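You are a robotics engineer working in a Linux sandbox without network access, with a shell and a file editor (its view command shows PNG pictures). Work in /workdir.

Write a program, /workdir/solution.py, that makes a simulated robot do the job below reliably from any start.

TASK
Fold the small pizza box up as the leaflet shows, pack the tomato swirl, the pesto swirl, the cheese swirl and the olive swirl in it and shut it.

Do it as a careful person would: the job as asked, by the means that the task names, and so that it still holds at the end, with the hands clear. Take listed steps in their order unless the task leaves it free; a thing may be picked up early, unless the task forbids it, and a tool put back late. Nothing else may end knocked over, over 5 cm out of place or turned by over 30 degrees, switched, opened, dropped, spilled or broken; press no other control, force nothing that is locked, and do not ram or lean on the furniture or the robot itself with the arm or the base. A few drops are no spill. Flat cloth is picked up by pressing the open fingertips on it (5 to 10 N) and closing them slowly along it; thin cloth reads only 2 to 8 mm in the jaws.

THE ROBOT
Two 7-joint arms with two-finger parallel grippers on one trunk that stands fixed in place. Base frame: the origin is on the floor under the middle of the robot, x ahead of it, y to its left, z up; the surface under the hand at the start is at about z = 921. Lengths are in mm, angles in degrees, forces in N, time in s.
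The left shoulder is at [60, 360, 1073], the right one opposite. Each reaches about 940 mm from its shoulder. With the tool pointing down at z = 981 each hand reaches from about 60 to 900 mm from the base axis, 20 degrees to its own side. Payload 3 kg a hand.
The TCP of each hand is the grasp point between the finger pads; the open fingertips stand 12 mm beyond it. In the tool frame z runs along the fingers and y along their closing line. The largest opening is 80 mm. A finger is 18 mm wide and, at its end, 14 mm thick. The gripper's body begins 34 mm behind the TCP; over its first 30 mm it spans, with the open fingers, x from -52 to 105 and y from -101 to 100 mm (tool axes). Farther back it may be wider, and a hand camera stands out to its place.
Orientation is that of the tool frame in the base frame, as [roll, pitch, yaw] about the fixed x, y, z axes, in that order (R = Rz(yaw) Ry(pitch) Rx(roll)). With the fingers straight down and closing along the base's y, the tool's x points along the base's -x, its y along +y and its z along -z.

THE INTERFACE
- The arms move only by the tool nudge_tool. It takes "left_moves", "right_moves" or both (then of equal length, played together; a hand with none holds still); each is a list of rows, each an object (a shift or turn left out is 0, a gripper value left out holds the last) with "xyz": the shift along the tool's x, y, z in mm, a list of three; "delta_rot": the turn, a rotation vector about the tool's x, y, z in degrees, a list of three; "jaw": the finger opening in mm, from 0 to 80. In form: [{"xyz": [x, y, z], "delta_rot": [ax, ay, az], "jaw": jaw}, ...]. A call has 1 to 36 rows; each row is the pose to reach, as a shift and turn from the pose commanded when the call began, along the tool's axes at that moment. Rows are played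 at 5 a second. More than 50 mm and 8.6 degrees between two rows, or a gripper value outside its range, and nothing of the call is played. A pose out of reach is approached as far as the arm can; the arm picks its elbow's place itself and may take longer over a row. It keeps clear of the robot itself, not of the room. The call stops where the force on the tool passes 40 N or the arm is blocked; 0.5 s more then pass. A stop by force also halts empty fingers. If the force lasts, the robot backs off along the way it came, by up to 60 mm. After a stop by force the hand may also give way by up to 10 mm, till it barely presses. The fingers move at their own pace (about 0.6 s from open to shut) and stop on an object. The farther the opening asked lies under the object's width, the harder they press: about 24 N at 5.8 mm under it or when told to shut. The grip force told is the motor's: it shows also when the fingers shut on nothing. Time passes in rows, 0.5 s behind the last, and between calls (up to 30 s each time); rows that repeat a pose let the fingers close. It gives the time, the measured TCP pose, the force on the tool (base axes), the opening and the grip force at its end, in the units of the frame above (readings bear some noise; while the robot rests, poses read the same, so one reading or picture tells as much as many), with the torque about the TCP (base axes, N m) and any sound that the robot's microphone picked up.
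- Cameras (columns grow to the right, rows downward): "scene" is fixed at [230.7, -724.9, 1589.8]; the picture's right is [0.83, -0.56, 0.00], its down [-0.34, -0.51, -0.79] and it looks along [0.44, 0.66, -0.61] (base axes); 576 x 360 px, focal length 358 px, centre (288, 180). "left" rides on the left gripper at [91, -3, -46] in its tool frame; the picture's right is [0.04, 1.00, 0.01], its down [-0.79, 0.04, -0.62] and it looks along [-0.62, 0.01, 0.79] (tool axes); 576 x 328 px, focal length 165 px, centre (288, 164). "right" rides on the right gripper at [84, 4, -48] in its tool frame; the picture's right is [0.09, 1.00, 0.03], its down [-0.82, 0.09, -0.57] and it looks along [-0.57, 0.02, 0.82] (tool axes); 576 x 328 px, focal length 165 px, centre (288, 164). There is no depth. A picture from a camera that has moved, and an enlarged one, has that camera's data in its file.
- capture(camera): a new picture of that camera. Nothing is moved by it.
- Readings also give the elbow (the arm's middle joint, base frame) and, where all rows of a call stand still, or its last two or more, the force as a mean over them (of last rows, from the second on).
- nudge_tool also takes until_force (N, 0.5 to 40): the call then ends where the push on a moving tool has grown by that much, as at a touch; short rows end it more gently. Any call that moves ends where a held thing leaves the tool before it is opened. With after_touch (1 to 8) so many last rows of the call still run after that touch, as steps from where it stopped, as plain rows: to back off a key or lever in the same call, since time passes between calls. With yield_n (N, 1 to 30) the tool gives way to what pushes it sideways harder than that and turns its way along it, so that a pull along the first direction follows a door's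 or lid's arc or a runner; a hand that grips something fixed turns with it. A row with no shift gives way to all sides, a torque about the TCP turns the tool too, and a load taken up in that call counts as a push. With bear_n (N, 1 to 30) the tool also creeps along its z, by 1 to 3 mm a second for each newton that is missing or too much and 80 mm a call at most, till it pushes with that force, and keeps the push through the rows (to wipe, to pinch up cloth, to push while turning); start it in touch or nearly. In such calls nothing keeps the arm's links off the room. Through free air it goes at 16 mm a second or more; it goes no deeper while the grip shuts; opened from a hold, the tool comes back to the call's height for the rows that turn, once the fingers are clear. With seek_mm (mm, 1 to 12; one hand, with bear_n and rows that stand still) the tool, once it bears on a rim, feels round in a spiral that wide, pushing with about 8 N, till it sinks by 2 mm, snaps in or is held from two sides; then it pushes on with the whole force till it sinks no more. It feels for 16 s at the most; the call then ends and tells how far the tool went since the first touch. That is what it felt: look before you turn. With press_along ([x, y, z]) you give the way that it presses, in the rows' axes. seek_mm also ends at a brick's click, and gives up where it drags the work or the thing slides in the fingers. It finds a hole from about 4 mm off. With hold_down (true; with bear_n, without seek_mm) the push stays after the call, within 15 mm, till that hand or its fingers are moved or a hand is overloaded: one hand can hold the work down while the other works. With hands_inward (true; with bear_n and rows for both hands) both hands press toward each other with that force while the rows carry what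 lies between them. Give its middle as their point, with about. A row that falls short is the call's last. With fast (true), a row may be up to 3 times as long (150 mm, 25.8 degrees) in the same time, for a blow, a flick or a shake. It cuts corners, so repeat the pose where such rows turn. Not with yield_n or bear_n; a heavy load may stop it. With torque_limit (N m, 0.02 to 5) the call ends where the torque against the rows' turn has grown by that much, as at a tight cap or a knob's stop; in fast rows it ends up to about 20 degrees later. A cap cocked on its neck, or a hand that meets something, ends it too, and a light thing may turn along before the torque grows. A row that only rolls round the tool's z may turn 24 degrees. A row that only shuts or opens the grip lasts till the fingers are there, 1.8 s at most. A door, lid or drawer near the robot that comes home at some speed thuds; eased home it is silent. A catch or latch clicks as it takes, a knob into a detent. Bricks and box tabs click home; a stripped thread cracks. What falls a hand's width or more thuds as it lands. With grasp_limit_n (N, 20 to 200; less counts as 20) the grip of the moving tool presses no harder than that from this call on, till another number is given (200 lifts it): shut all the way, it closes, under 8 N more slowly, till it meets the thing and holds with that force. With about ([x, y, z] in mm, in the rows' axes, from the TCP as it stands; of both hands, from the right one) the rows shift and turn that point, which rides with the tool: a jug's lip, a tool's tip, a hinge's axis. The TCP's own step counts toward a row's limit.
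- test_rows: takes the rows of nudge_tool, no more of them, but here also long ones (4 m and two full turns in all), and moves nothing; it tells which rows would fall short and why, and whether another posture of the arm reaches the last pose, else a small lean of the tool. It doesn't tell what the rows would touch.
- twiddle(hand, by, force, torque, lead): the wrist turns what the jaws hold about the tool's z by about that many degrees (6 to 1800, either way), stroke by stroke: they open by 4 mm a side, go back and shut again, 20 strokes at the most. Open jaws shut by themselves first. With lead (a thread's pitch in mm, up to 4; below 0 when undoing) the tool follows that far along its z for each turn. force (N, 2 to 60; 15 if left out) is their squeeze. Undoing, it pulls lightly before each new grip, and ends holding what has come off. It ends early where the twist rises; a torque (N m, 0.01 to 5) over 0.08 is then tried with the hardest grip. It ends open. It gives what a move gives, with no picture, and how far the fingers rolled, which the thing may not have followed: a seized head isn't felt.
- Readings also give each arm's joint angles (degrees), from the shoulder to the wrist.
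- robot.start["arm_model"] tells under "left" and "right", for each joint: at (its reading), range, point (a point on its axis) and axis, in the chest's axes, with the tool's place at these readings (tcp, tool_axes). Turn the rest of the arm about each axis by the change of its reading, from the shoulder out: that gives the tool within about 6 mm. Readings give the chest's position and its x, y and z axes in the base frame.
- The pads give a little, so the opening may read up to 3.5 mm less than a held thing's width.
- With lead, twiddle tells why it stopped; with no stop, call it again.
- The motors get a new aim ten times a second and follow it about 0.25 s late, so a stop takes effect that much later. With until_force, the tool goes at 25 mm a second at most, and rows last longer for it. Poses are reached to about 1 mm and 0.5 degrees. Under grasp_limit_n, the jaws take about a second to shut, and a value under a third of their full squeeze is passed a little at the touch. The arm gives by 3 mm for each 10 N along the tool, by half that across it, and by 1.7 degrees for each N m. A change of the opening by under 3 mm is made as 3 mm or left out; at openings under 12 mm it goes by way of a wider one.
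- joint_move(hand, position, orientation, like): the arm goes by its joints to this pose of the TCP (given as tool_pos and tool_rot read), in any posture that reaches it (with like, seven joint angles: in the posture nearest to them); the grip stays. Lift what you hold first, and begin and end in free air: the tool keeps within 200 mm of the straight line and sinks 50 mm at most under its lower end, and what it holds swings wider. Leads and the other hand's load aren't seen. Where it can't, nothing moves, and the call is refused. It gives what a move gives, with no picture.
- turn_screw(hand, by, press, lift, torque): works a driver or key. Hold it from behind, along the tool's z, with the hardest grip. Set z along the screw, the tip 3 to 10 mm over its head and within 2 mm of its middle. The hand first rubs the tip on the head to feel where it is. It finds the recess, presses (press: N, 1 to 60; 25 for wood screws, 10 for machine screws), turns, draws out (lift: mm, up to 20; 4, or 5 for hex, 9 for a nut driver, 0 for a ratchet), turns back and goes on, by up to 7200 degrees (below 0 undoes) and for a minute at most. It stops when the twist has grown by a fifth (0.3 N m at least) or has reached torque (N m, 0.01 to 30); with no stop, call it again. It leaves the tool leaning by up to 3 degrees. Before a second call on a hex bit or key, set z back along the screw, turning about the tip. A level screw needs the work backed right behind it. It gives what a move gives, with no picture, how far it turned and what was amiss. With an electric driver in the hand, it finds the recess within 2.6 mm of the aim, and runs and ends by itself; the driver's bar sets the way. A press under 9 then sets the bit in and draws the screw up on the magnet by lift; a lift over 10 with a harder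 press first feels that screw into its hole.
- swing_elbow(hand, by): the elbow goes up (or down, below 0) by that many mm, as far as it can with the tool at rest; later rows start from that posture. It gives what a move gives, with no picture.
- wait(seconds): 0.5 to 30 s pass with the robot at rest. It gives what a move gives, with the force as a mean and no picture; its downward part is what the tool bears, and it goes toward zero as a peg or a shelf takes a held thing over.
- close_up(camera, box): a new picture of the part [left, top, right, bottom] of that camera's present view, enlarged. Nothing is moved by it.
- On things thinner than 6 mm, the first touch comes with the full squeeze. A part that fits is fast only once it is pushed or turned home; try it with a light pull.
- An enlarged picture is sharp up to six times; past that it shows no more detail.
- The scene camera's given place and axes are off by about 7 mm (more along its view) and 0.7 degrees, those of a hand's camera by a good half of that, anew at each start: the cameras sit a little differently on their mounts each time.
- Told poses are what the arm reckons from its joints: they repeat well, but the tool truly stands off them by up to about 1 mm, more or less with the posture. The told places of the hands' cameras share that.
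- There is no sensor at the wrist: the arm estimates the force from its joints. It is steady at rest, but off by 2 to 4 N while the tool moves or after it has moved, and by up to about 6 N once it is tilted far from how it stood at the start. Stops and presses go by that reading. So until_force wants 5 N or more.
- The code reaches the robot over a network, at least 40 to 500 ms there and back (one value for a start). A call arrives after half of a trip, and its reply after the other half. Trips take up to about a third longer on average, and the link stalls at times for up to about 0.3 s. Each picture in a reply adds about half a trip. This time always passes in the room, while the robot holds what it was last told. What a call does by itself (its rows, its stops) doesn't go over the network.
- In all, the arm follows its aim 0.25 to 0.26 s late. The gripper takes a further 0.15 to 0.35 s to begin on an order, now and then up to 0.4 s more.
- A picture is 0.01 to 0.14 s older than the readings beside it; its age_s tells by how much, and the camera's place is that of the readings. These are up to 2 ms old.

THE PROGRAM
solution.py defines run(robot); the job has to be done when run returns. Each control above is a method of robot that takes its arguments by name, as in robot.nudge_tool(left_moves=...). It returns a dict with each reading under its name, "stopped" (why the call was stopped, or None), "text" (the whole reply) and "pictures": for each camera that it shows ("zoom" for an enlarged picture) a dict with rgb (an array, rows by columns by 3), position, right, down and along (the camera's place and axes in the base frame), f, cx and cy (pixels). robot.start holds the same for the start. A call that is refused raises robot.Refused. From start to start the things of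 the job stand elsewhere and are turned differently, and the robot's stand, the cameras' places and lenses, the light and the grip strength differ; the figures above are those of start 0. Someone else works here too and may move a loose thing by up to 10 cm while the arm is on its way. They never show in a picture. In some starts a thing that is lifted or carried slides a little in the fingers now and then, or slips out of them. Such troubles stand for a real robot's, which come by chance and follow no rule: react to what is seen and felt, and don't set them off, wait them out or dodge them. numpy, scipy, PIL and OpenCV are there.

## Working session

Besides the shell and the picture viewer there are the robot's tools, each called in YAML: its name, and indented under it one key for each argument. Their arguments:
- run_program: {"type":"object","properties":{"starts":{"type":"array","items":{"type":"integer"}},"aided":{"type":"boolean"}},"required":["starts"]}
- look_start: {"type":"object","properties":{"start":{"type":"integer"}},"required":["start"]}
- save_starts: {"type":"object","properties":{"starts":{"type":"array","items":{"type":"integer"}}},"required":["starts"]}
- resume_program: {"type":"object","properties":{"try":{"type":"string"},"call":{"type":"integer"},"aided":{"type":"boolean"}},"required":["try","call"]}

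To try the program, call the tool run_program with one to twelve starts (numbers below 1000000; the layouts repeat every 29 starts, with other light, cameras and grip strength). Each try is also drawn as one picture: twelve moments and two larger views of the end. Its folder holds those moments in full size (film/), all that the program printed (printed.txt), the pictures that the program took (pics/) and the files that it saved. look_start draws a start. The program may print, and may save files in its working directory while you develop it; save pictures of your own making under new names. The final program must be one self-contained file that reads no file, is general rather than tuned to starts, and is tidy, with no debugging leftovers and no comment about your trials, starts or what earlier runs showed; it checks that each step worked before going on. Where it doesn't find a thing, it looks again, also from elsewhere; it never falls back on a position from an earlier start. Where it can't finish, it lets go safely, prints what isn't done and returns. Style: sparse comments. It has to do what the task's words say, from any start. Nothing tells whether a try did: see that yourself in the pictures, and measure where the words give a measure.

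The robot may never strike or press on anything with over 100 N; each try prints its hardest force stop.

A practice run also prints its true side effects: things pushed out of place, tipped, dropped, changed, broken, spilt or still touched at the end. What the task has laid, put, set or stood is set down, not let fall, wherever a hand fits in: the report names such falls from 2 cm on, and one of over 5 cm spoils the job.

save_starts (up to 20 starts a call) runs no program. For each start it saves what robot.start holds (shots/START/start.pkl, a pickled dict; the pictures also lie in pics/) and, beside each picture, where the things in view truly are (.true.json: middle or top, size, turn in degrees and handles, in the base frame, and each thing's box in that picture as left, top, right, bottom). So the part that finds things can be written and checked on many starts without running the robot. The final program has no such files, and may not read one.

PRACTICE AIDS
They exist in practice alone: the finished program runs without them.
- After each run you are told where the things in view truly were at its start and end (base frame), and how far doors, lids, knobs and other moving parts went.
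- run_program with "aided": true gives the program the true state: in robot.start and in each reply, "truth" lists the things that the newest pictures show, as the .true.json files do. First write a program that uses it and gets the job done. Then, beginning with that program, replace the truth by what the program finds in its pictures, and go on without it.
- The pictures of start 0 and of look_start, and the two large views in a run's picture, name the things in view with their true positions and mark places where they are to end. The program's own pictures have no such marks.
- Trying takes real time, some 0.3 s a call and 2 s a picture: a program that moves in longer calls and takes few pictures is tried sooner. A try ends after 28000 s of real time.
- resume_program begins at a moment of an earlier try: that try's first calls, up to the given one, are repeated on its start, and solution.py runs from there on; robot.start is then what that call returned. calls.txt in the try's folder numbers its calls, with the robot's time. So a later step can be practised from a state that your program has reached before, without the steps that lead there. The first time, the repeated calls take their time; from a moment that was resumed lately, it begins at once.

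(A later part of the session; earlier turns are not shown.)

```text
truly, at the start (base frame, mm): small pizza box middle [580.0, -243.0, 935.0], turned 100.0 degrees; tomato swirl middle [578.0, 83.0, 959.0], turned 82.0 degrees; small pizza box inside top [578.0, -244.0, 937.0], turned 100.0 degrees; pesto swirl middle [683.0, 91.0, 959.0], turned -142.0 degrees; cheese swirl middle [557.0, 10.0, 959.0], turned 79.0 degrees; olive swirl middle [650.0, -10.0, 959.0], turned 116.0 degrees; small serving board middle [624.0, 43.0, 940.0], turned 174.0 degrees; small pizza box back wall middle [464.0, -265.0, 935.0], turned to -0.0 degrees (shut 90.0, open 0.0); small pizza box left back ear middle [485.0, -375.0, 935.0], turned to 0.0 degrees (shut 90.0, open 0.0); small pizza box left side middle [600.0, -354.0, 935.0], turned to 0.0 degrees (shut 90.0, open 0.0); small pizza box right back ear middle [445.0, -154.0, 935.0], turned to 0.0 degrees (shut 90.0, open 0.0); small pizza box right side middle [560.0, -133.0, 935.0], turned to 0.0 degrees (shut 90.0, open 0.0); small pizza box lid middle [354.0, -285.0, 935.0], turned to 0.0 degrees (shut 90.0, open 0.0); small pizza box left lid wing middle [369.0, -385.0, 935.0], turned to 0.0 degrees (shut 90.0, open 0.0); small pizza box front wall middle [695.0, -222.0, 935.0], turned to -0.0 degrees (shut 90.0, open 0.0); small pizza box left front ear middle [715.0, -333.0, 935.0], turned to -0.0 degrees (shut 90.0, open 0.0)
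truly, at the end (base frame, mm): small pizza box lid middle [487.0, -240.0, 987.0], turned to 91.8 degrees (shut 90.0, open 0.0); small pizza box left lid wing middle [426.0, -290.0, 967.0], turned to 99.9 degrees (shut 90.0, open 0.0); small pizza box right lid wing middle [553.0, -195.0, 967.0], turned to 93.9 degrees (shut 90.0, open 0.0); small pizza box left side middle [421.0, -297.0, 961.0], turned to 89.2 degrees (shut 90.0, open 0.0); small pizza box right side middle [560.0, -194.0, 961.0], turned to 89.2 degrees (shut 90.0, open 0.0); small pizza box wall top middle [543.0, -317.0, 986.0], turned to 90.5 degrees (shut 90.0, open 0.0); small pizza box back wall middle [435.0, -171.0, 961.0], turned to 87.7 degrees (shut 90.0, open 0.0); small pizza box lid flap middle [539.0, -310.0, 967.0], turned to 87.8 degrees (shut 90.0, open 0.0); small pizza box inner wall middle [541.0, -314.0, 961.0], turned to 88.7 degrees (shut 90.0, open 0.0); small pizza box front wall middle [545.0, -319.0, 961.0], turned to 89.4 degrees (shut 90.0, open 0.0); small serving board middle [624.0, 43.0, 940.0], turned 174.0 degrees
truly, parts that move: small pizza box back wall turns from 90 (shut) to 0 (open) degrees: -0 at the start, -0 to 90.7 on the way, 87.7 at the end; small pizza box left back ear turns from 90 (shut) to 0 (open) degrees: 0 at the start, -7.5 to 165.3 on the way, 91.5 at the end; small pizza box left side turns from 90 (shut) to 0 (open) degrees: 0 at the start, 0 to 138.2 on the way, 89.2 at the end; small pizza box right back ear turns from 90 (shut) to 0 (open) degrees: 0 at the start, -4.2 to 165.6 on the way, 91.4 at the end; small pizza box right side turns from 90 (shut) to 0 (open) degrees: 0 at the start, 0 to 136.6 on the way, 89.2 at the end;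 small pizza box lid turns from 90 (shut) to 0 (open) degrees: 0 at the start, -2.6 to 91.8 on the way, 91.8 at the end; small pizza box left lid wing turns from 90 (shut) to 0 (open) degrees: 0 at the start, 0 to 168.5 on the way, 99.9 at the end; small pizza box front wall turns from 90 (shut) to 0 (open) degrees: -0 at the start, -0 to 90.5 on the way, 89.4 at the end
lay_out 0 0; fold_sides 67 134; fold_ears 133 280; A move failed: the right hand fell short of its pose
fold_front 203 469; fold_lid 233 549; A move failed: the right hand fell short of its pose
pack 368 854; shut 466 1011; The box is folded, packed and shut.

start 3122: the program ran to its end; ended at 1211 s after 511 calls; force stops 0; side effects: bm yoke tipped; bm yoke on the floor; picture: runs/109_start3122/film.png
truly, at the start (base frame, mm): small pizza box middle [497.0, -328.0, 931.0], turned -103.0 degrees; tomato swirl middle [633.0, 142.0, 955.0], turned -111.0 degrees; small pizza box inside top [499.0, -328.0, 932.0], turned -103.0 degrees; pesto swirl middle [693.0, 96.0, 955.0], turned 33.0 degrees; cheese swirl middle [623.0, 41.0, 955.0], turned 42.0 degrees; olive swirl middle [537.0, 95.0, 955.0], turned -94.0 degrees; small pizza box front wall middle [383.0, -302.0, 931.0], turned to -0.0 degrees (shut 90.0, open 0.0); small pizza box wall top middle [354.0, -296.0, 931.0], turned to -0.0 degrees (shut 90.0, open 0.0); small pizza box inner wall middle [327.0, -290.0, 931.0], turned to -0.0 degrees (shut 90.0, open 0.0); small pizza box right side middle [472.0, -437.0, 931.0], turned to 0.0 degrees (shut 90.0, open 0.0); small pizza box left side middle [522.0, -218.0, 931.0], turned to 0.0 degrees (shut 90.0, open 0.0); small pizza box right front ear middle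 [358.0, -411.0, 931.0], turned to -0.0 degrees (shut 90.0, open 0.0); small pizza box left front ear middle [407.0, -193.0, 931.0], turned to -0.0 degrees (shut 90.0, open 0.0); small pizza box back wall middle [611.0, -353.0, 931.0], turned to -0.0 degrees (shut 90.0, open 0.0); small serving board middle [632.0, 88.0, 936.0], turned 128.0 degrees; small pizza box right back ear middle [586.0, -463.0, 931.0], turned to 0.0 degrees (shut 90.0, open 0.0)
truly, at the end (base frame, mm): small pizza box lid middle [527.0, -208.0, 983.0], turned to 91.9 degrees (shut 90.0, open 0.0); small pizza box left lid wing middle [468.0, -264.0, 963.0], turned to 92.5 degrees (shut 90.0, open 0.0); small pizza box right lid wing middle [590.0, -158.0, 963.0], turned to 94.0 degrees (shut 90.0, open 0.0); small pizza box left side middle [466.0, -271.0, 957.0], turned to 89.2 degrees (shut 90.0, open 0.0); small pizza box right side middle [597.0, -157.0, 957.0], turned to 89.2 degrees (shut 90.0, open 0.0); small pizza box wall top middle [589.0, -281.0, 982.0], turned to 90.2 degrees (shut 90.0, open 0.0); small pizza box back wall middle [471.0, -144.0, 957.0], turned to 87.6 degrees (shut 90.0, open 0.0); small pizza box inner wall middle [587.0, -278.0, 957.0], turned to 89.0 degrees (shut 90.0, open 0.0); small pizza box front wall middle [592.0, -283.0, 957.0], turned to 89.4 degrees (shut 90.0, open 0.0); small serving board middle [632.0, 88.0, 936.0], turned 128.0 degrees
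truly, parts that move: small pizza box front wall turns from 90 (shut) to 0 (open) degrees: -0 at the start, -0 to 90.5 on the way, 89.4 at the end; small pizza box wall top turns from 90 (shut) to 0 (open) degrees: -0 at the start, -0.1 to 97.7 on the way, 90.2 at the end; small pizza box inner wall turns from 90 (shut) to 0 (open) degrees: -0 at the start, -0 to 107.7 on the way, 89 at the end; small pizza box right side turns from 90 (shut) to 0 (open) degrees: 0 at the start, 0 to 137.1 on the way, 89.2 at the end; small pizza box left side turns from 90 (shut) to 0 (open) degrees: 0 at the start, 0 to 137.6 on the way, 89.2 at the end; small pizza box right front ear turns from 90 (shut) to 0 (open) degrees: -0 at the start, -5.2 to 147.9 on the way, 89.6 at the end; small pizza box left front ear turns from 90 (shut) to 0 (open) degrees: -0 at the start, -6.2 to 143 on the way, 89.6 at the end; small pizza box back wall turns from 90 (shut) to 0 (open) degrees: -0 at the start, -0 to 90.6 on the way, 87.6 at the end
lay_out 0 0; fold_sides 95 215; fold_ears 161 377; fold_front 222 552; fold_lid 253 639; pack 363 907; shut 463 1087; The box is folded, packed and shut.

start 3125: the program ran to its end; ended at 1110 s after 489 calls; force stops 0; side effects: none; picture: runs/109_start3125/film.png
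truly, at the start (base frame, mm): small pizza box middle [649.0, -150.0, 917.0], turned 137.0 degrees; tomato swirl middle [658.0, 110.0, 938.0], turned -72.0 degrees; small pizza box inside top [648.0, -151.0, 918.0], turned 137.0 degrees; pesto swirl middle [669.0, 178.0, 938.0], turned -42.0 degrees; cheese swirl middle [577.0, 215.0, 938.0], turned -45.0 degrees; olive swirl middle [566.0, 137.0, 938.0], turned 67.0 degrees; small serving board middle [623.0, 147.0, 921.0], turned -102.0 degrees; small pizza box right back ear middle [487.0, -160.0, 917.0], turned to 0.0 degrees (shut 90.0, open 0.0); small pizza box back wall middle [569.0, -236.0, 917.0], turned to -0.0 degrees (shut 90.0, open 0.0); small pizza box right lid wing middle [416.0, -251.0, 917.0], turned to 0.0 degrees (shut 90.0, open 0.0); small pizza box lid middle [493.0, -318.0, 917.0], turned to 0.0 degrees (shut 90.0, open 0.0); small pizza box right side middle [566.0, -74.0, 917.0], turned to 0.0 degrees (shut 90.0, open 0.0); small pizza box left back ear middle [652.0, -312.0, 917.0], turned to 0.0 degrees (shut 90.0, open 0.0); small pizza box right front ear middle [646.0, 12.0, 917.0], turned to -0.0 degrees (shut 90.0, open 0.0); small pizza box left lid wing middle [565.0, -390.0, 917.0], turned to 0.0 degrees (shut 90.0, open 0.0); small pizza box lid flap middle [420.0, -397.0, 917.0], turned to 0.0 degrees (shut 90.0, open 0.0)
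truly, at the end (base frame, mm): small pizza box lid middle [548.0, -189.0, 968.0], turned to 91.8 degrees (shut 90.0, open 0.0); small pizza box left lid wing middle [491.0, -247.0, 948.0], turned to 93.6 degrees (shut 90.0, open 0.0); small pizza box right lid wing middle [609.0, -137.0, 948.0], turned to 94.9 degrees (shut 90.0, open 0.0); small pizza box left side middle [489.0, -253.0, 942.0], turned to 89.3 degrees (shut 90.0, open 0.0); small pizza box right side middle [616.0, -135.0, 942.0], turned to 89.3 degrees (shut 90.0, open 0.0); small pizza box wall top middle [613.0, -259.0, 968.0], turned to 91.0 degrees (shut 90.0, open 0.0); small pizza box back wall middle [489.0, -127.0, 942.0], turned to 87.8 degrees (shut 90.0, open 0.0); small pizza box inner wall middle [610.0, -256.0, 942.0], turned to 88.2 degrees (shut 90.0, open 0.0); small pizza box front wall middle [615.0, -261.0, 942.0], turned to 89.4 degrees (shut 90.0, open 0.0); small serving board middle [623.0, 147.0, 921.0], turned -102.0 degrees
truly, parts that move: small pizza box right back ear turns from 90 (shut) to 0 (open) degrees: 0 at the start, -5.7 to 170.2 on the way, 92.4 at the end; small pizza box back wall turns from 90 (shut) to 0 (open) degrees: -0 at the start, -0 to 90.7 on the way, 87.8 at the end; small pizza box right lid wing turns from 90 (shut) to 0 (open) degrees: 0 at the start, 0 to 161.8 on the way, 94.9 at the end; small pizza box lid turns from 90 (shut) to 0 (open) degrees: 0 at the start, -2.7 to 91.9 on the way, 91.8 at the end; small pizza box right side turns from 90 (shut) to 0 (open) degrees: 0 at the start, 0 to 137.3 on the way, 89.3 at the end; small pizza box left back ear turns from 90 (shut) to 0 (open) degrees: 0 at the start, -7 to 163.9 on the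 way, 92.3 at the end; small pizza box right front ear turns from 90 (shut) to 0 (open) degrees: -0 at the start, -5.7 to 151.2 on the way, 89.6 at the end; small pizza box left lid wing turns from 90 (shut) to 0 (open) degrees: 0 at the start, 0 to 159.8 on the way, 93.6 at the end
lay_out 0 0; fold_sides 86 182; fold_ears 150 333; fold_front 208 495; fold_lid 239 578; pack 347 832; shut 446 1000; The box is folded, packed and shut.

start 3120: the program ran to its end; ended at 1080 s after 488 calls; force stops 0; side effects: none; picture: runs/109_start3120/film.png
truly, at the start (base frame, mm): small pizza box middle [698.0, -216.0, 917.0], turned 54.0 degrees; tomato swirl middle [595.0, 264.0, 939.0], turned 61.0 degrees; small pizza box inside top [697.0, -215.0, 918.0], turned 54.0 degrees; pesto swirl middle [672.0, 254.0, 939.0], turned -8.0 degrees; cheese swirl middle [585.0, 130.0, 939.0], turned -17.0 degrees; olive swirl middle [671.0, 156.0, 939.0], turned -18.0 degrees; small serving board middle [635.0, 197.0, 921.0], turned 87.0 degrees; small pizza box back wall middle [603.0, -147.0, 917.0], turned to -0.0 degrees (shut 90.0, open 0.0); small pizza box left back ear middle [538.0, -239.0, 917.0], turned to 0.0 degrees (shut 90.0, open 0.0); small pizza box left side middle [633.0, -307.0, 917.0], turned to 0.0 degrees (shut 90.0, open 0.0); small pizza box right lid wing middle [569.0, 3.0, 917.0], turned to 0.0 degrees (shut 90.0, open 0.0); small pizza box lid middle [512.0, -82.0, 917.0], turned to 0.0 degrees (shut 90.0, open 0.0); small pizza box right back ear middle [669.0, -57.0, 917.0], turned to 0.0 degrees (shut 90.0, open 0.0); small pizza box left lid wing middle [450.0, -163.0, 917.0], turned to 0.0 degrees (shut 90.0, open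 0.0); small pizza box right side middle [764.0, -125.0, 917.0], turned to 0.0 degrees (shut 90.0, open 0.0); small pizza box front wall middle [794.0, -284.0, 917.0], turned to -0.0 degrees (shut 90.0, open 0.0)
truly, at the end (base frame, mm): small pizza box lid middle [566.0, -169.0, 968.0], turned to 91.8 degrees (shut 90.0, open 0.0); small pizza box left lid wing middle [511.0, -228.0, 949.0], turned to 94.8 degrees (shut 90.0, open 0.0); small pizza box right lid wing middle [625.0, -114.0, 949.0], turned to 94.7 degrees (shut 90.0, open 0.0); small pizza box left side middle [509.0, -235.0, 942.0], turned to 89.2 degrees (shut 90.0, open 0.0); small pizza box right side middle [632.0, -112.0, 942.0], turned to 89.2 degrees (shut 90.0, open 0.0); small pizza box wall top middle [633.0, -236.0, 968.0], turned to 89.9 degrees (shut 90.0, open 0.0); small pizza box back wall middle [505.0, -108.0, 942.0], turned to 87.8 degrees (shut 90.0, open 0.0); small pizza box inner wall middle [630.0, -233.0, 943.0], turned to 89.3 degrees (shut 90.0, open 0.0); small pizza box front wall middle [635.0, -239.0, 942.0], turned to 89.4 degrees (shut 90.0, open 0.0); small serving board middle [635.0, 197.0, 921.0], turned 87.0 degrees; pop-up socket tower middle [663.0, -546.0, 979.0], slid to 160.0 (shut 0.0, open -6.0)
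truly, parts that move: small pizza box back wall turns from 90 (shut) to 0 (open) degrees: -0 at the start, -0 to 90.7 on the way, 87.8 at the end; small pizza box left back ear turns from 90 (shut) to 0 (open) degrees: 0 at the start, -7 to 166.7 on the way, 92.2 at the end; small pizza box left side turns from 90 (shut) to 0 (open) degrees: 0 at the start, 0 to 138 on the way, 89.2 at the end; small pizza box right lid wing turns from 90 (shut) to 0 (open) degrees: 0 at the start, 0 to 161.9 on the way, 94.7 at the end; small pizza box lid turns from 90 (shut) to 0 (open) degrees: 0 at the start, -2.6 to 91.8 on the way, 91.8 at the end; small pizza box right back ear turns from 90 (shut) to 0 (open) degrees: 0 at the start, -4.3 to 166.7 on the way, 92.2 at the end; small pizza box left lid wing turns from 90 (shut) to 0 (open) degrees: 0 at the start, 0 to 161.8 on the way, 94.8 at the end; small pizza box right side turns from 90 (shut) to 0 (open) degrees: 0 at the start, 0 to 136.7 on the way, 89.2 at the end
lay_out 0 0; fold_sides 74 155; fold_ears 139 304; fold_front 187 444; fold_lid 221 539; pack 324 780; A move failed: the swirl has left the fingers
shut 445 972; The box is folded, packed and shut.

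start 3107: the program ran to its end; ended at 1078 s after 447 calls; force stops 0; side effects: none; picture: runs/109_start3107/film.png
truly, at the start (base frame, mm): small pizza box middle [611.0, -277.0, 923.0], turned 41.0 degrees; tomato swirl middle [808.0, 195.0, 946.0], turned 105.0 degrees; small pizza box inside top [610.0, -276.0, 924.0], turned 41.0 degrees; pesto swirl middle [709.0, 183.0, 946.0], turned 80.0 degrees; cheese swirl middle [793.0, 105.0, 946.0], turned 162.0 degrees; olive swirl middle [680.0, 124.0, 946.0], turned 26.0 degrees; small pizza box right side middle [697.0, -204.0, 923.0], turned to 0.0 degrees (shut 90.0, open 0.0); small pizza box right back ear middle [620.0, -115.0, 923.0], turned to 0.0 degrees (shut 90.0, open 0.0); small pizza box back wall middle [535.0, -188.0, 923.0], turned to -0.0 degrees (shut 90.0, open 0.0); small pizza box right front ear middle [773.0, -293.0, 923.0], turned to -0.0 degrees (shut 90.0, open 0.0); small pizza box front wall middle [688.0, -366.0, 923.0], turned to -0.0 degrees (shut 90.0, open 0.0); small pizza box right lid wing middle [537.0, -34.0, 923.0], turned to 0.0 degrees (shut 90.0, open 0.0); small pizza box wall top middle [706.0, -388.0, 923.0], turned to -0.0 degrees (shut 90.0, open 0.0); small pizza box left side middle [526.0, -350.0, 923.0], turned to 0.0 degrees (shut 90.0, open 0.0); small serving board middle [746.0, 163.0, 928.0], turned 90.0 degrees; small pizza box lid middle [462.0, -103.0, 923.0], turned to 0.0 degrees (shut 90.0, open 0.0)
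truly, at the end (base frame, mm): small pizza box lid middle [613.0, -137.0, 975.0], turned to 92.0 degrees (shut 90.0, open 0.0); small pizza box right lid wing middle [668.0, -78.0, 955.0], turned to 95.2 degrees (shut 90.0, open 0.0); small pizza box left lid wing middle [564.0, -202.0, 955.0], turned to 93.2 degrees (shut 90.0, open 0.0); small pizza box right side middle [675.0, -75.0, 948.0], turned to 89.2 degrees (shut 90.0, open 0.0); small pizza box left side middle [563.0, -208.0, 948.0], turned to 89.2 degrees (shut 90.0, open 0.0); small pizza box back wall middle [548.0, -82.0, 948.0], turned to 87.5 degrees (shut 90.0, open 0.0); small pizza box wall top middle [687.0, -199.0, 974.0], turned to 84.6 degrees (shut 90.0, open 0.0); small pizza box inner wall middle [684.0, -196.0, 949.0], turned to 94.6 degrees (shut 90.0, open 0.0); small pizza box front wall middle [689.0, -201.0, 948.0], turned to 89.5 degrees (shut 90.0, open 0.0); small serving board middle [746.0, 163.0, 928.0], turned 90.0 degrees; box leaflet middle [985.0, 81.0, 1054.0], turned -102.0 degrees
truly, parts that move: small pizza box right side turns from 90 (shut) to 0 (open) degrees: 0 at the start, 0 to 138.2 on the way, 89.2 at the end; small pizza box right back ear turns from 90 (shut) to 0 (open) degrees: 0 at the start, -7.5 to 168.9 on the way, 89.5 at the end; small pizza box back wall turns from 90 (shut) to 0 (open) degrees: -0 at the start, -0.3 to 90.7 on the way, 87.5 at the end; small pizza box right front ear turns from 90 (shut) to 0 (open) degrees: -0 at the start, -7.5 to 149.6 on the way, 89.6 at the end; small pizza box front wall turns from 90 (shut) to 0 (open) degrees: -0 at the start, -0 to 90.5 on the way, 89.5 at the end; small pizza box right lid wing turns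 from 90 (shut) to 0 (open) degrees: 0 at the start, 0 to 163.1 on the way, 95.2 at the end; small pizza box wall top turns from 90 (shut) to 0 (open) degrees: -0 at the start, -0.3 to 84.6 on the way, 84.6 at the end; small pizza box left side turns from 90 (shut) to 0 (open) degrees: 0 at the start, 0 to 137.9 on the way, 89.2 at the end
lay_out 0 0; fold_sides 65 147; fold_ears 129 303; fold_front 174 443; fold_lid 207 540; pack 308 793; shut 404 963; The box is folded, packed and shut.

start 3119: the program ran to its end; ended at 1169 s after 471 calls; force stops 0; side effects: none; picture: runs/109_start3119/film.png
truly, at the start (base frame, mm): small pizza box middle [583.0, -303.0, 934.0], turned -88.0 degrees; tomato swirl middle [668.0, 202.0, 957.0], turned 39.0 degrees; small pizza box inside top [584.0, -303.0, 935.0], turned -88.0 degrees; pesto swirl middle [668.0, 82.0, 957.0], turned 107.0 degrees; cheese swirl middle [773.0, 112.0, 957.0], turned 158.0 degrees; olive swirl middle [772.0, 196.0, 957.0], turned 144.0 degrees; small pizza box left front ear middle [461.0, -195.0, 934.0], turned to -0.0 degrees (shut 90.0, open 0.0); small pizza box front wall middle [465.0, -307.0, 934.0], turned to -0.0 degrees (shut 90.0, open 0.0); small pizza box wall top middle [437.0, -308.0, 934.0], turned to -0.0 degrees (shut 90.0, open 0.0); small pizza box inner wall middle [408.0, -309.0, 934.0], turned to -0.0 degrees (shut 90.0, open 0.0); small pizza box left side middle [578.0, -191.0, 934.0], turned to 0.0 degrees (shut 90.0, open 0.0); small pizza box right front ear middle [469.0, -419.0, 934.0], turned to -0.0 degrees (shut 90.0, open 0.0); small serving board middle [719.0, 141.0, 938.0], turned -92.0 degrees; small pizza box right side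 middle [587.0, -415.0, 934.0], turned to 0.0 degrees (shut 90.0, open 0.0); small pizza box left back ear middle [695.0, -187.0, 934.0], turned to 0.0 degrees (shut 90.0, open 0.0); small pizza box back wall middle [700.0, -299.0, 934.0], turned to -0.0 degrees (shut 90.0, open 0.0)
truly, at the end (base frame, mm): small pizza box lid middle [595.0, -136.0, 985.0], turned to 92.0 degrees (shut 90.0, open 0.0); small pizza box left lid wing middle [545.0, -198.0, 965.0], turned to 96.4 degrees (shut 90.0, open 0.0); small pizza box right lid wing middle [651.0, -78.0, 965.0], turned to 95.2 degrees (shut 90.0, open 0.0); small pizza box left side middle [543.0, -206.0, 959.0], turned to 89.2 degrees (shut 90.0, open 0.0); small pizza box right side middle [658.0, -75.0, 959.0], turned to 89.2 degrees (shut 90.0, open 0.0); small pizza box back wall middle [531.0, -80.0, 959.0], turned to 87.6 degrees (shut 90.0, open 0.0); small pizza box wall top middle [667.0, -199.0, 985.0], turned to 89.9 degrees (shut 90.0, open 0.0); small pizza box inner wall middle [664.0, -197.0, 959.0], turned to 89.3 degrees (shut 90.0, open 0.0); small pizza box front wall middle [670.0, -201.0, 959.0], turned to 89.4 degrees (shut 90.0, open 0.0); small serving board middle [719.0, 141.0, 938.0], turned -92.0 degrees; box leaflet middle [955.0, 167.0, 1065.0], turned -89.0 degrees
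truly, parts that move: small pizza box left front ear turns from 90 (shut) to 0 (open) degrees: -0 at the start, -8.5 to 141 on the way, 89.6 at the end; small pizza box front wall turns from 90 (shut) to 0 (open) degrees: -0 at the start, -0 to 90.5 on the way, 89.4 at the end; small pizza box wall top turns from 90 (shut) to 0 (open) degrees: -0 at the start, -0.1 to 90 on the way, 89.9 at the end; small pizza box inner wall turns from 90 (shut) to 0 (open) degrees: -0 at the start, -0 to 111.3 on the way, 89.3 at the end; small pizza box left side turns from 90 (shut) to 0 (open) degrees: 0 at the start, 0 to 138.7 on the way, 89.2 at the end; small pizza box right front ear turns from 90 (shut) to 0 (open) degrees: -0 at the start, -7.5 to 148 on the way, 89.6 at the end; small pizza box right side turns from 90 (shut) to 0 (open) degrees: 0 at the start, 0 to 138.2 on the way, 89.2 at the end; small pizza box left back ear turns from 90 (shut) to 0 (open) degrees: 0 at the start, -8.4 to 164.8 on the way, 89.8 at the end
lay_out 0 0; fold_sides 91 218; fold_ears 156 379; fold_front 203 525; fold_lid 238 629; pack 339 889; shut 428 1050; The box is folded, packed and shut.
```

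```bash
cd /workdir && cat final.sh && ./final.sh && wc solution.py && sed -n 1,420p solution.py
```

```text
#!/bin/bash
# final build: no debug hooks
cd /workdir
cat src/core.py src/vision.py src/room.py src/hands.py src/job.py | grep -vE '^\s*self\.(note|seen)\(' > solution.py
python3 -m py_compile solution.py
 1399  8480 65713 solution.py
"""Folds the small pizza box, packs the four swirls in it and shuts it. Lengths in mm, angles in degrees."""
import re

import numpy as np
import cv2
from scipy.ndimage import gaussian_filter1d
from scipy.sparse import coo_matrix
from scipy.sparse.csgraph import dijkstra
from scipy.spatial import cKDTree
from scipy.spatial.transform import Rotation as Rot

SIDES = ('left', 'right')
SIGN = {'left': 1, 'right': -1}
OTHER = {'left': 'right', 'right': 'left'}
SHOULDER = {s: np.array([60., 360 * k, 1073]) for s, k in SIGN.items()}
X, Y, Z = np.eye(3)


class Failed(Exception):
    pass


def vec(*a):
    return np.array(a, float)


def unit(v):
    return np.asarray(v, float) / np.linalg.norm(v)


def norm(v):
    return float(np.linalg.norm(v))


def wrap(deg):
    return (deg + 180) % 360 - 180


def cos(deg):
    return np.cos(np.radians(deg))


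def sin(deg):
    return np.sin(np.radians(deg))


def heading(v):
    return float(np.degrees(np.arctan2(v[1], v[0])))


def turn(axis, deg):
    return Rot.from_rotvec(unit(axis) * np.radians(deg)).as_matrix()


def rotvec(R):
    return np.degrees(Rot.from_matrix(R).as_rotvec())


def down(yaw, toward=X, lean=0):
    """Fingers down, the camera toward the robot at yaw 0; the wrist leans toward a direction."""
    return turn(np.cross(Z, toward), lean) @ turn(Z, yaw) @ np.diag([-1., 1., -1.])


class Frame:
    """A place on the table. The box's frame has x toward its front wall."""

    def __init__(self, origin, yaw):
        self.o, self.yaw, self.R = np.array(origin, float), float(yaw), turn(Z, yaw)

    def world(self, p):
        return self.o + np.asarray(p, float) @ self.R.T

    def local(self, p):
        return (np.asarray(p, float) - self.o) @ self.R

    def pose(self, p, R, jaw=None, spot=(0, 0, 12)):
        """The tool pose that puts a spot of the hand at p."""
        Q = self.R @ R
        return self.world(p) - Q @ vec(*spot), Q, jaw


class Rig:
    def __init__(self, robot):
        self.robot = robot
        self.last = robot.start
        self.carrying = False
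        self.cmd = {s: self.pose(s) for s in SIDES}

    def pose(self, s):
        return (vec(*self.last[s + '_tool_pos']),
                Rot.from_euler('xyz', self.last[s + '_tool_rot'], degrees=True).as_matrix())

    def spot(self, s, spot=(0, 0, 12)):
        p, R = self.pose(s)
        return p + R @ vec(*spot)

    def force(self, s):
        return vec(*self.last[s + '_force'])

    def order(self, control, **arguments):
        try:
            self.last = control(**arguments)
        except self.robot.Refused as refusal:
            raise Failed(str(refusal)) from None

    def dense(self, s, way, mm, deg):
        p, R = self.cmd[s]
        out = []
        for q, Q, *jaw in way:
            rv = rotvec(R.T @ Q)
            n = int(np.ceil(max(1, norm(q - p) / mm - 1e-6, norm(rv) / deg - 1e-6)))
            for i in range(1, n + 1):
                out.append((p + (q - p) * i / n, R @ Rot.from_rotvec(rv * i / n, degrees=True).as_matrix(),
                            jaw[0] if jaw else None))
            p, R = q, Q
        return out

    def go(self, ways, mm=45, deg=8, tries=1, **options):
        """Plays waypoints (position, rotation, jaw) for one or both hands. False if a force ended all tries."""
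        ways = {s: self.dense(s, w, mm, deg) for s, w in ways.items()}
        n = max(len(w) for w in ways.values())
        for w in ways.values():
            w += [w[-1]] * (n - len(w))
        i = 0
        while i < n:
            m = min(36, n - i)
            for s, w in ways.items():
                m = next((k for k in range(m) if norm(rotvec(self.cmd[s][1].T @ w[i + k][1])) > 160), m)
            moves = {}
            for s, w in ways.items():
                p, R = self.cmd[s]
                moves[s + '_moves'] = [
                    dict(xyz=(R.T @ (q - p)).tolist(), delta_rot=rotvec(R.T @ Q).tolist(),
                         **({} if jaw is None else {'jaw': float(np.clip(jaw, 0, 80))})) for q, Q, jaw in w[i:i + m]]
            self.order(self.robot.nudge_tool, **moves, **options)
            if self.last['stopped']:
                self.cmd = {s: self.pose(s) for s in SIDES}
                row = re.search(r'row (\d+)', self.last['stopped'])
                i += min(int(row[1]) if row else m, m) - 1
                if self.carrying or 'left the tool' not in self.last['stopped']:
                    tries, mm, deg = tries - 1, min(mm, 6), min(deg, 4)
                return tries > 0 and self.go({s: w[i:] for s, w in ways.items()}, mm, deg, tries, **options)
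            i += m
            for s, w in ways.items():
                self.cmd[s] = w[i - 1][:2]
                if 'bear_n' in options:
                    self.cmd[s] = self.pose(s)
                elif norm(self.pose(s)[0] - self.cmd[s][0]) > 16:
                    self.cmd[s] = self.pose(s)
                    raise Failed('the %s hand fell short of its pose' % s)
        return True

    def settle(self, *sides):
        """In free air the commanded pose is the measured one."""
        for s in sides:
            p, R = self.pose(s)
            if norm(p - self.cmd[s][0]) > 1.6:
                self.cmd[s] = (p, R)

    def wound(self, s, p, R):
        """Yaw (in the wrist's range) and lean of a pose."""
        axis = np.cross(Z, -R[:, 2])
        lean = np.zeros(3) if norm(axis) < 1e-9 else unit(axis) * np.degrees(np.arccos(np.clip(-R[2, 2], -1, 1)))
        yaw = heading((Rot.from_rotvec(-lean, degrees=True).as_matrix() @ R)[:, 1]) - 90
        middle = heading(p - SHOULDER[s]) - 45 * SIGN[s]
        return middle + wrap(yaw - middle), lean

    def sweep(self, s, a, b, n):
        (ya, la), (yb, lb) = self.wound(s, *a[:2]), self.wound(s, *b[:2])
        return [(a[0] + (b[0] - a[0]) * t,
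                 Rot.from_rotvec(la + (lb - la) * t, degrees=True).as_matrix() @ down(ya + (yb - ya) * t),
                 b[2] if len(b) > 2 else None) for t in np.arange(1, n + 1) / n]

    def steps(self, s, a, b):
        (ya, la), (yb, lb) = self.wound(s, *a[:2]), self.wound(s, *b[:2])
        return int(np.ceil(max(1, norm(b[0] - a[0]) / 45, np.hypot(yb - ya, norm(lb - la)) / 7.5)))

    def fly(self, *legs):
        """Free-air legs, each {side: pose}; the hands keep in step and the elbows end up high."""
        sides = [s for s in SIDES if any(s in leg for leg in legs)]
        at = {s: self.cmd[s] for s in sides}
        ways = {s: [] for s in sides}
        for leg in legs:
            to = {s: leg.get(s, at[s]) for s in sides}
            n = max(self.steps(s, at[s], to[s]) for s in sides)
            for s in sides:
                ways[s] += self.sweep(s, at[s], to[s], n)
            at = to
        if not self.go(ways, mm=50, deg=8.5):
            raise Failed('a hand was stopped on its way')
        for s in sides:
            self.raise_elbow(s)
        self.settle(*sides)

    def raise_elbow(self, s, slack=90):
        across = unit(np.cross(Z, self.cmd[s][0] - SHOULDER[s]))
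        if abs((self.last[s + '_elbow'] - SHOULDER[s]) @ across) > slack:
            self.order(self.robot.swing_elbow, hand=s, by=250)


# The blank, flat, in the box's frame: parent panel, a point of the crease, the way out from it, corners.
def strip(u0, v0, u1, v1=None):
    return [(u0, v0), (u0, -v0), (u1, -(v1 or v0)), (u1, v1 or v0)]


CARD = 3.2
PANELS = {
    'base': (None, (0, 0), X, strip(-91.5, 86.5, 91.5)),
    'front': ('base', (91.5, 0), X, strip(91.5, 87.5, 142.5)),
    'top': ('front', (142.5, 0), X, strip(142.5, 87.5, 149.6, 83.5)),
    'inner': ('top', (149.6, 0), X, strip(149.6, 83.5, 199.5, 81)),
    'back': ('base', (-91.5, 0), -X, strip(-91.5, 87, -142.7)),
    'lid': ('back', (-142.7, 0), -X, strip(-142.7, 82.2, -315.8)),
    'flap': ('lid', (-315.8, 0), -X, strip(-315.8, 77, -357.5, 66))}
for _s, _k in SIGN.items():
    for _name, _parent, _at, _out, _corners in (
            ('side', 'base', (0, 86.5), Y * _k, [(88.3, 86.5), (88.3, 137.5), (-88.3, 137.5), (-88.3, 86.5)]),
            ('front ear', _s + ' side', (88.3, 0), X,
             [(88.3, 89.5), (148, 89.5), (148, 126), (128, 135.5), (88.3, 135.5)]),
            ('back ear', _s + ' side', (-88.3, 0), -X,
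             [(-88.3, 89.5), (-146.3, 89.5), (-146.3, 126), (-126, 135.5), (-88.3, 135.5)]),
            ('wing', 'lid', (0, 82.2), Y * _k,
             [(-149, 82.2), (-151, 93), (-172, 113), (-196, 124.5), (-291.5, 124.5), (-308.5, 82.2)])):
        PANELS[_s + ' ' + _name] = (_parent, vec(*_at) * (1, _k), _out, np.array(_corners) * (1, _k))
CREASES = list(PANELS)[1:]
SLABS = {name: np.array([(u, v, z) for z in (0, CARD) for u, v in p[3]]) for name, p in PANELS.items()}


def folded(angles):
    """The corners of each panel with the creases at these angles."""
    place = {'base': (np.eye(3), np.zeros(3))}
    for name, a in zip(CREASES, angles):
        parent, at, out, _ = PANELS[name]
        (R, t), Q, p = place[parent], turn((out[1], -out[0], 0), a), vec(*at, CARD / 2)
        place[name] = (R @ Q, t + R @ (p - Q @ p))
    return [SLABS[name] @ R.T + t for name, (R, t) in place.items()]


def bun(x, y, foot, width, height):
    round_ = np.arange(0, 360, 20)
    return np.vstack([np.c_[x + r * width * cos(round_), y + r * width * sin(round_), 0 * round_ + foot + z * height]
                      for z, r in ((0, .43), (.2, .485), (.45, .5), (.75, .475), (1, .39))])


def lookup(image, px, outside=0):
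    flat = np.clip(px.reshape(-1, 2), -9, 9999).astype(np.float32) - .5
    n = len(flat)
    flat = np.pad(flat, ((0, 2048 - n % 2048), (0, 0))).reshape(-1, 2048, 2)
    return cv2.remap(image, flat, None, cv2.INTER_LINEAR, borderValue=outside).ravel()[:n].reshape(px.shape[:-1])


def grid(*axes):
    return np.stack(np.meshgrid(*axes, indexing='ij'), -1).reshape(-1, len(axes)).astype(float)


class View:
    """A picture, with maps of what the fingers leave open and of what is yellower than the table."""

    def __init__(self, picture, side, hand, table_z, mount, gain):
        self.side, self.mount = side, mount
        self.eye = vec(*picture['position'])
        self.axes = np.array([picture[k] for k in ('right', 'down', 'along')], float)
        self.f, self.centre = picture['f'], vec(picture['cx'], picture['cy'])
        self.rgb = cv2.GaussianBlur(np.asarray(picture['rgb'], np.float32), (0, 0), .8)
        warm, blue = self.rgb[..., :2].mean(2), self.rgb[..., 2]
        self.open = np.ones(blue.shape, np.float32)
        if hand:
            p, R, jaw = hand
            for k in (1, -1):
                finger = np.vstack([grid((-13, 13), (-4, 19), (-6, 16)), grid((-18, 18), (-4, 32), (-36,))])
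                self.hide(p + (finger + Y * jaw / 2) * (1, k, 1) @ R.T)
            self.open[-30:] = 0
        px = self.project(grid(np.arange(360, 900, 12), np.arange(-550, 450, 12), (table_z,)))
        px = px[(lookup(self.open, px) > .99) & (lookup(self.rgb.max(2), px) < 245)]
        tint = np.log((warm + 10) / (blue + 10))
        tints, greys = (lookup(tint, px), lookup(warm, px)) if len(px) > 50 else (tint.ravel(), warm.ravel())
        table = tints < np.percentile(tints, 25) + .15
        self.tint = np.float32(gain * (tint - np.median(tints[table])))
        self.light = warm / np.float32(np.median(greys[table]))
        self.yellow = np.clip((self.tint - .09) / .12, 0, 1)
        sure = (self.tint > .2) & (self.open > 0)
        self.blue = blue - warm * np.float32(np.median(blue[sure] / warm[sure]) if sure.any() else .6)

    @property
    def vote(self):
        return (2 * self.yellow - 1) * self.open

    def hide(self, body):
        cv2.fillConvexPoly(self.open, cv2.convexHull(self.project(body).astype(np.int32)), 0)

    def project(self, P, mount=None):
        m = self.mount if mount is None else mount
        q = (P - self.eye) @ (Rot.from_rotvec(m[3:], degrees=True).as_matrix() @ self.axes).T + m[:3]
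        return np.where(q[..., 2:] > 8, self.centre + self.f * q[..., :2] / np.maximum(q[..., 2:], 8), -1e5)

    def outline(self, bodies):
        """Points (two corner numbers and a share) and normals on the joint outline of convex bodies."""
        found, hulls, first = [np.zeros((0, 7))], [], 0
        for px in bodies:
            if px.min() > -1e4:
                a = cv2.convexHull(px.astype(np.float32), returnPoints=False)[:, 0]
                b = np.roll(a, -1)
                d = px[b] - px[a]
                length = np.linalg.norm(d, axis=1) + 1e-9
                normal = np.c_[d[:, 1], -d[:, 0]] / length[:, None]
                hulls.append((normal, (normal * px[a]).sum(1)))
                for i, j, n, count in zip(a, b, normal, np.minimum(np.round(length / 3), 60).astype(int)):
                    t = (np.arange(count)[:, None] + .5) / max(count, 1)
                    found.append(np.c_[np.tile((first + i, first + j, *n), (count, 1)), t, px[i] + t * (px[j] - px[i])])
            first += len(px)
        found = np.vstack(found)
        normal, px = found[:, 2:4], found[:, 5:]

        def covered(by):
            return sum((((px + by * normal) @ n.T < c).all(1) for n, c in hulls), np.zeros(len(px))) > 0

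        keep = ~covered(.5) & ~covered(2) & ~covered(4) & covered(-2.5)
        keep &= (lookup(self.open, px + 4 * normal) > .99) & (lookup(self.open, px - 4 * normal) > .99)
        return found[keep, 0].astype(int), found[keep, 1].astype(int), found[keep, 4:5], normal[keep]

    def edges(self, px, normal, reach):
        """How far along each normal the yellow ends; nan where it doesn't."""
        t = np.arange(-reach - 2.5, reach + 2.6, .25)
        line = px[:, None] + t[:, None] * normal[:, None]
        across = normal[:, None, ::-1] * (1, -1)
        blue = sum(lookup(self.blue, line + k * across) for k in (-1, 0, 1))
        tint = sum(lookup(self.tint, line + k * across) for k in (-1, 0, 1)) / 3
        inside, outside = tint[:, :-20], tint[:, 20:]
        step = (blue[:, 14:-6] - blue[:, 6:-14]) * (inside > .13) * (outside < np.minimum(.2, inside - .08))
        return peaks(t[10:-10], step)

    def agreement(self, bodies):
        mask = np.zeros(self.vote.shape, np.uint8)
        for px in map(self.project, bodies):
            if px.min() > -1e4:
                cv2.fillConvexPoly(mask, cv2.convexHull((px * 8 - 4).astype(np.int32)), 1, shift=3)
        return float((self.vote * mask).sum())


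class PastryView(View):
    """Pastry is told from card, too, by the strength of its orange."""

    def __init__(self, *args):
        super().__init__(*args)
        table = np.median(self.rgb[(np.abs(self.tint) < .05) & (np.abs(self.light - 1) < .3)], axis=0)
        orange = np.maximum((self.rgb / table) @ np.float32((1, -.5, -.5)), -.03)
        self.orange = cv2.morphologyEx(orange, cv2.MORPH_CLOSE, np.ones((5, 5))) + np.float32(.1)

    def edges(self, px, normal, reach):
        t = np.arange(-reach - 2.5, reach + 2.6, .25)
        orange = lookup(self.orange, px[:, None] + t[:, None] * normal[:, None])
        inside, outside = orange[:, :-20], orange[:, 20:]
        return peaks(t[10:-10], (orange[:, 6:-14] - orange[:, 14:-6]) * (inside > 1.1 * outside + .04))


def peaks(t, steps):
    best = steps.argmax(1)
    return np.where((steps.max(1) > 0) & (best > 0) & (best < len(t) - 1), t[best], np.nan)


def fit_outline(views, shape, guess, spread, reaches=(9, 6, 4, 2.5, 2.5), mounts=lambda q, view: None):
    """Fits shape(q) to the yellow outline. Gives q, its errors and, per view, the share of outline that matches."""
    guess, spread = vec(*guess, 0), vec(*spread, .4)
    q, free = guess.copy(), np.flatnonzero(spread)
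    for reach in reaches:
        bodies = shape(q[:-1])
        cuts = np.cumsum([len(b) for b in bodies])[:-1]
        nudged = [q] + [q + .01 * spread * (np.arange(len(q)) == i) for i in free[:-1]]
        corners = [np.vstack(shape(p[:-1])) for p in nudged]
        rows, gaps, match = [], [], []
        for view in views:
            px = np.array([view.project(c, mounts(p[:-1], view)) for c, p in zip(corners, nudged)])
            i, j, t, normal = view.outline(np.split(px[0], cuts))
            px = px[:, i] + t * (px[:, j] - px[:, i])
            gap = view.edges(px[0], normal, reach) - q[-1]
            ok = np.isfinite(gap)
            rows.append(np.c_[((px[1:] - px[0]) * normal).sum(2).T * 100, np.full(len(i), spread[-1])][ok])
            gaps.append(gap[ok])
            match.append((np.abs(gap[ok]) < 1.5).sum() / max(len(gap), 20))
        J, gap, prior = np.vstack(rows), np.concatenate(gaps), (guess - q)[free] / spread[free]
        step = np.zeros(len(free))
        for width in np.geomspace(reach, max(.6, reach / 6), 6):
            W = J.T / (1 + ((gap - J @ step) / width) ** 2)
            H = W @ J + np.eye(len(free))
            step = np.linalg.solve(H, W @ gap + prior)
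        q[free] += step * spread[free]
    error = np.zeros(len(q))
    error[free] = np.sqrt(np.diag(np.linalg.inv(H))) * spread[free]
    return q[:-1], error[:-1], np.array(match)


def best_place(views, bodies, z, xs, ys, yaws):
    """The place at which most of the box falls on yellow."""
    spots = np.vstack([(b[:len(b) // 2] - b.mean(0)) * k + b.mean(0) for b in bodies for k in (.8, .4)])
    shifts = grid(xs, ys, (z,))
    score = np.array([sum(lookup(v.vote, v.project(shifts[:, None] + spots @ turn(Z, yaw).T)).mean(1) for v in views)
                      for yaw in yaws])
    i, j = np.unravel_index(score.argmax(), score.shape)
    return Frame(shifts[j], yaws[i])


def mean_seen(views, image, P, least=1):
    """The mean of a map over the views that show each point; 0 where too few do."""
    seen = [(lookup(v.open, v.project(P)) > .99, lookup(image(v).astype(np.float32), v.project(P))) for v in views]
    count = sum(ok for ok, _ in seen)
    return sum(ok * value for ok, value in seen) / np.maximum(count, 1) * (count >= least)


def find_table_edge(views, z):
    """The near edge, as a frame whose x points onto the table."""
    lines, ys = grid(np.arange(120, 440, 4), np.arange(-12, 12.1, .75)), np.arange(-600, 500, 12)
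    P = np.stack(np.broadcast_arrays(lines[:, :1] - ys * np.tan(np.radians(lines[:, 1:])), ys, z), -1)
    score = 0
    for v in views:
        on, off = v.project(P + 7 * X), v.project(P - 7 * X)
        inside = lookup(v.light, on)
        plain = (lookup(v.vote, on) < -.5) & (lookup(v.vote, off) < 0) & (inside > .65)
        score += (np.clip(inside - lookup(v.light, off), 0, .25) * plain).sum(1)
    x, yaw = lines[score.argmax()]
    return Frame((x, 0, z), yaw)
```

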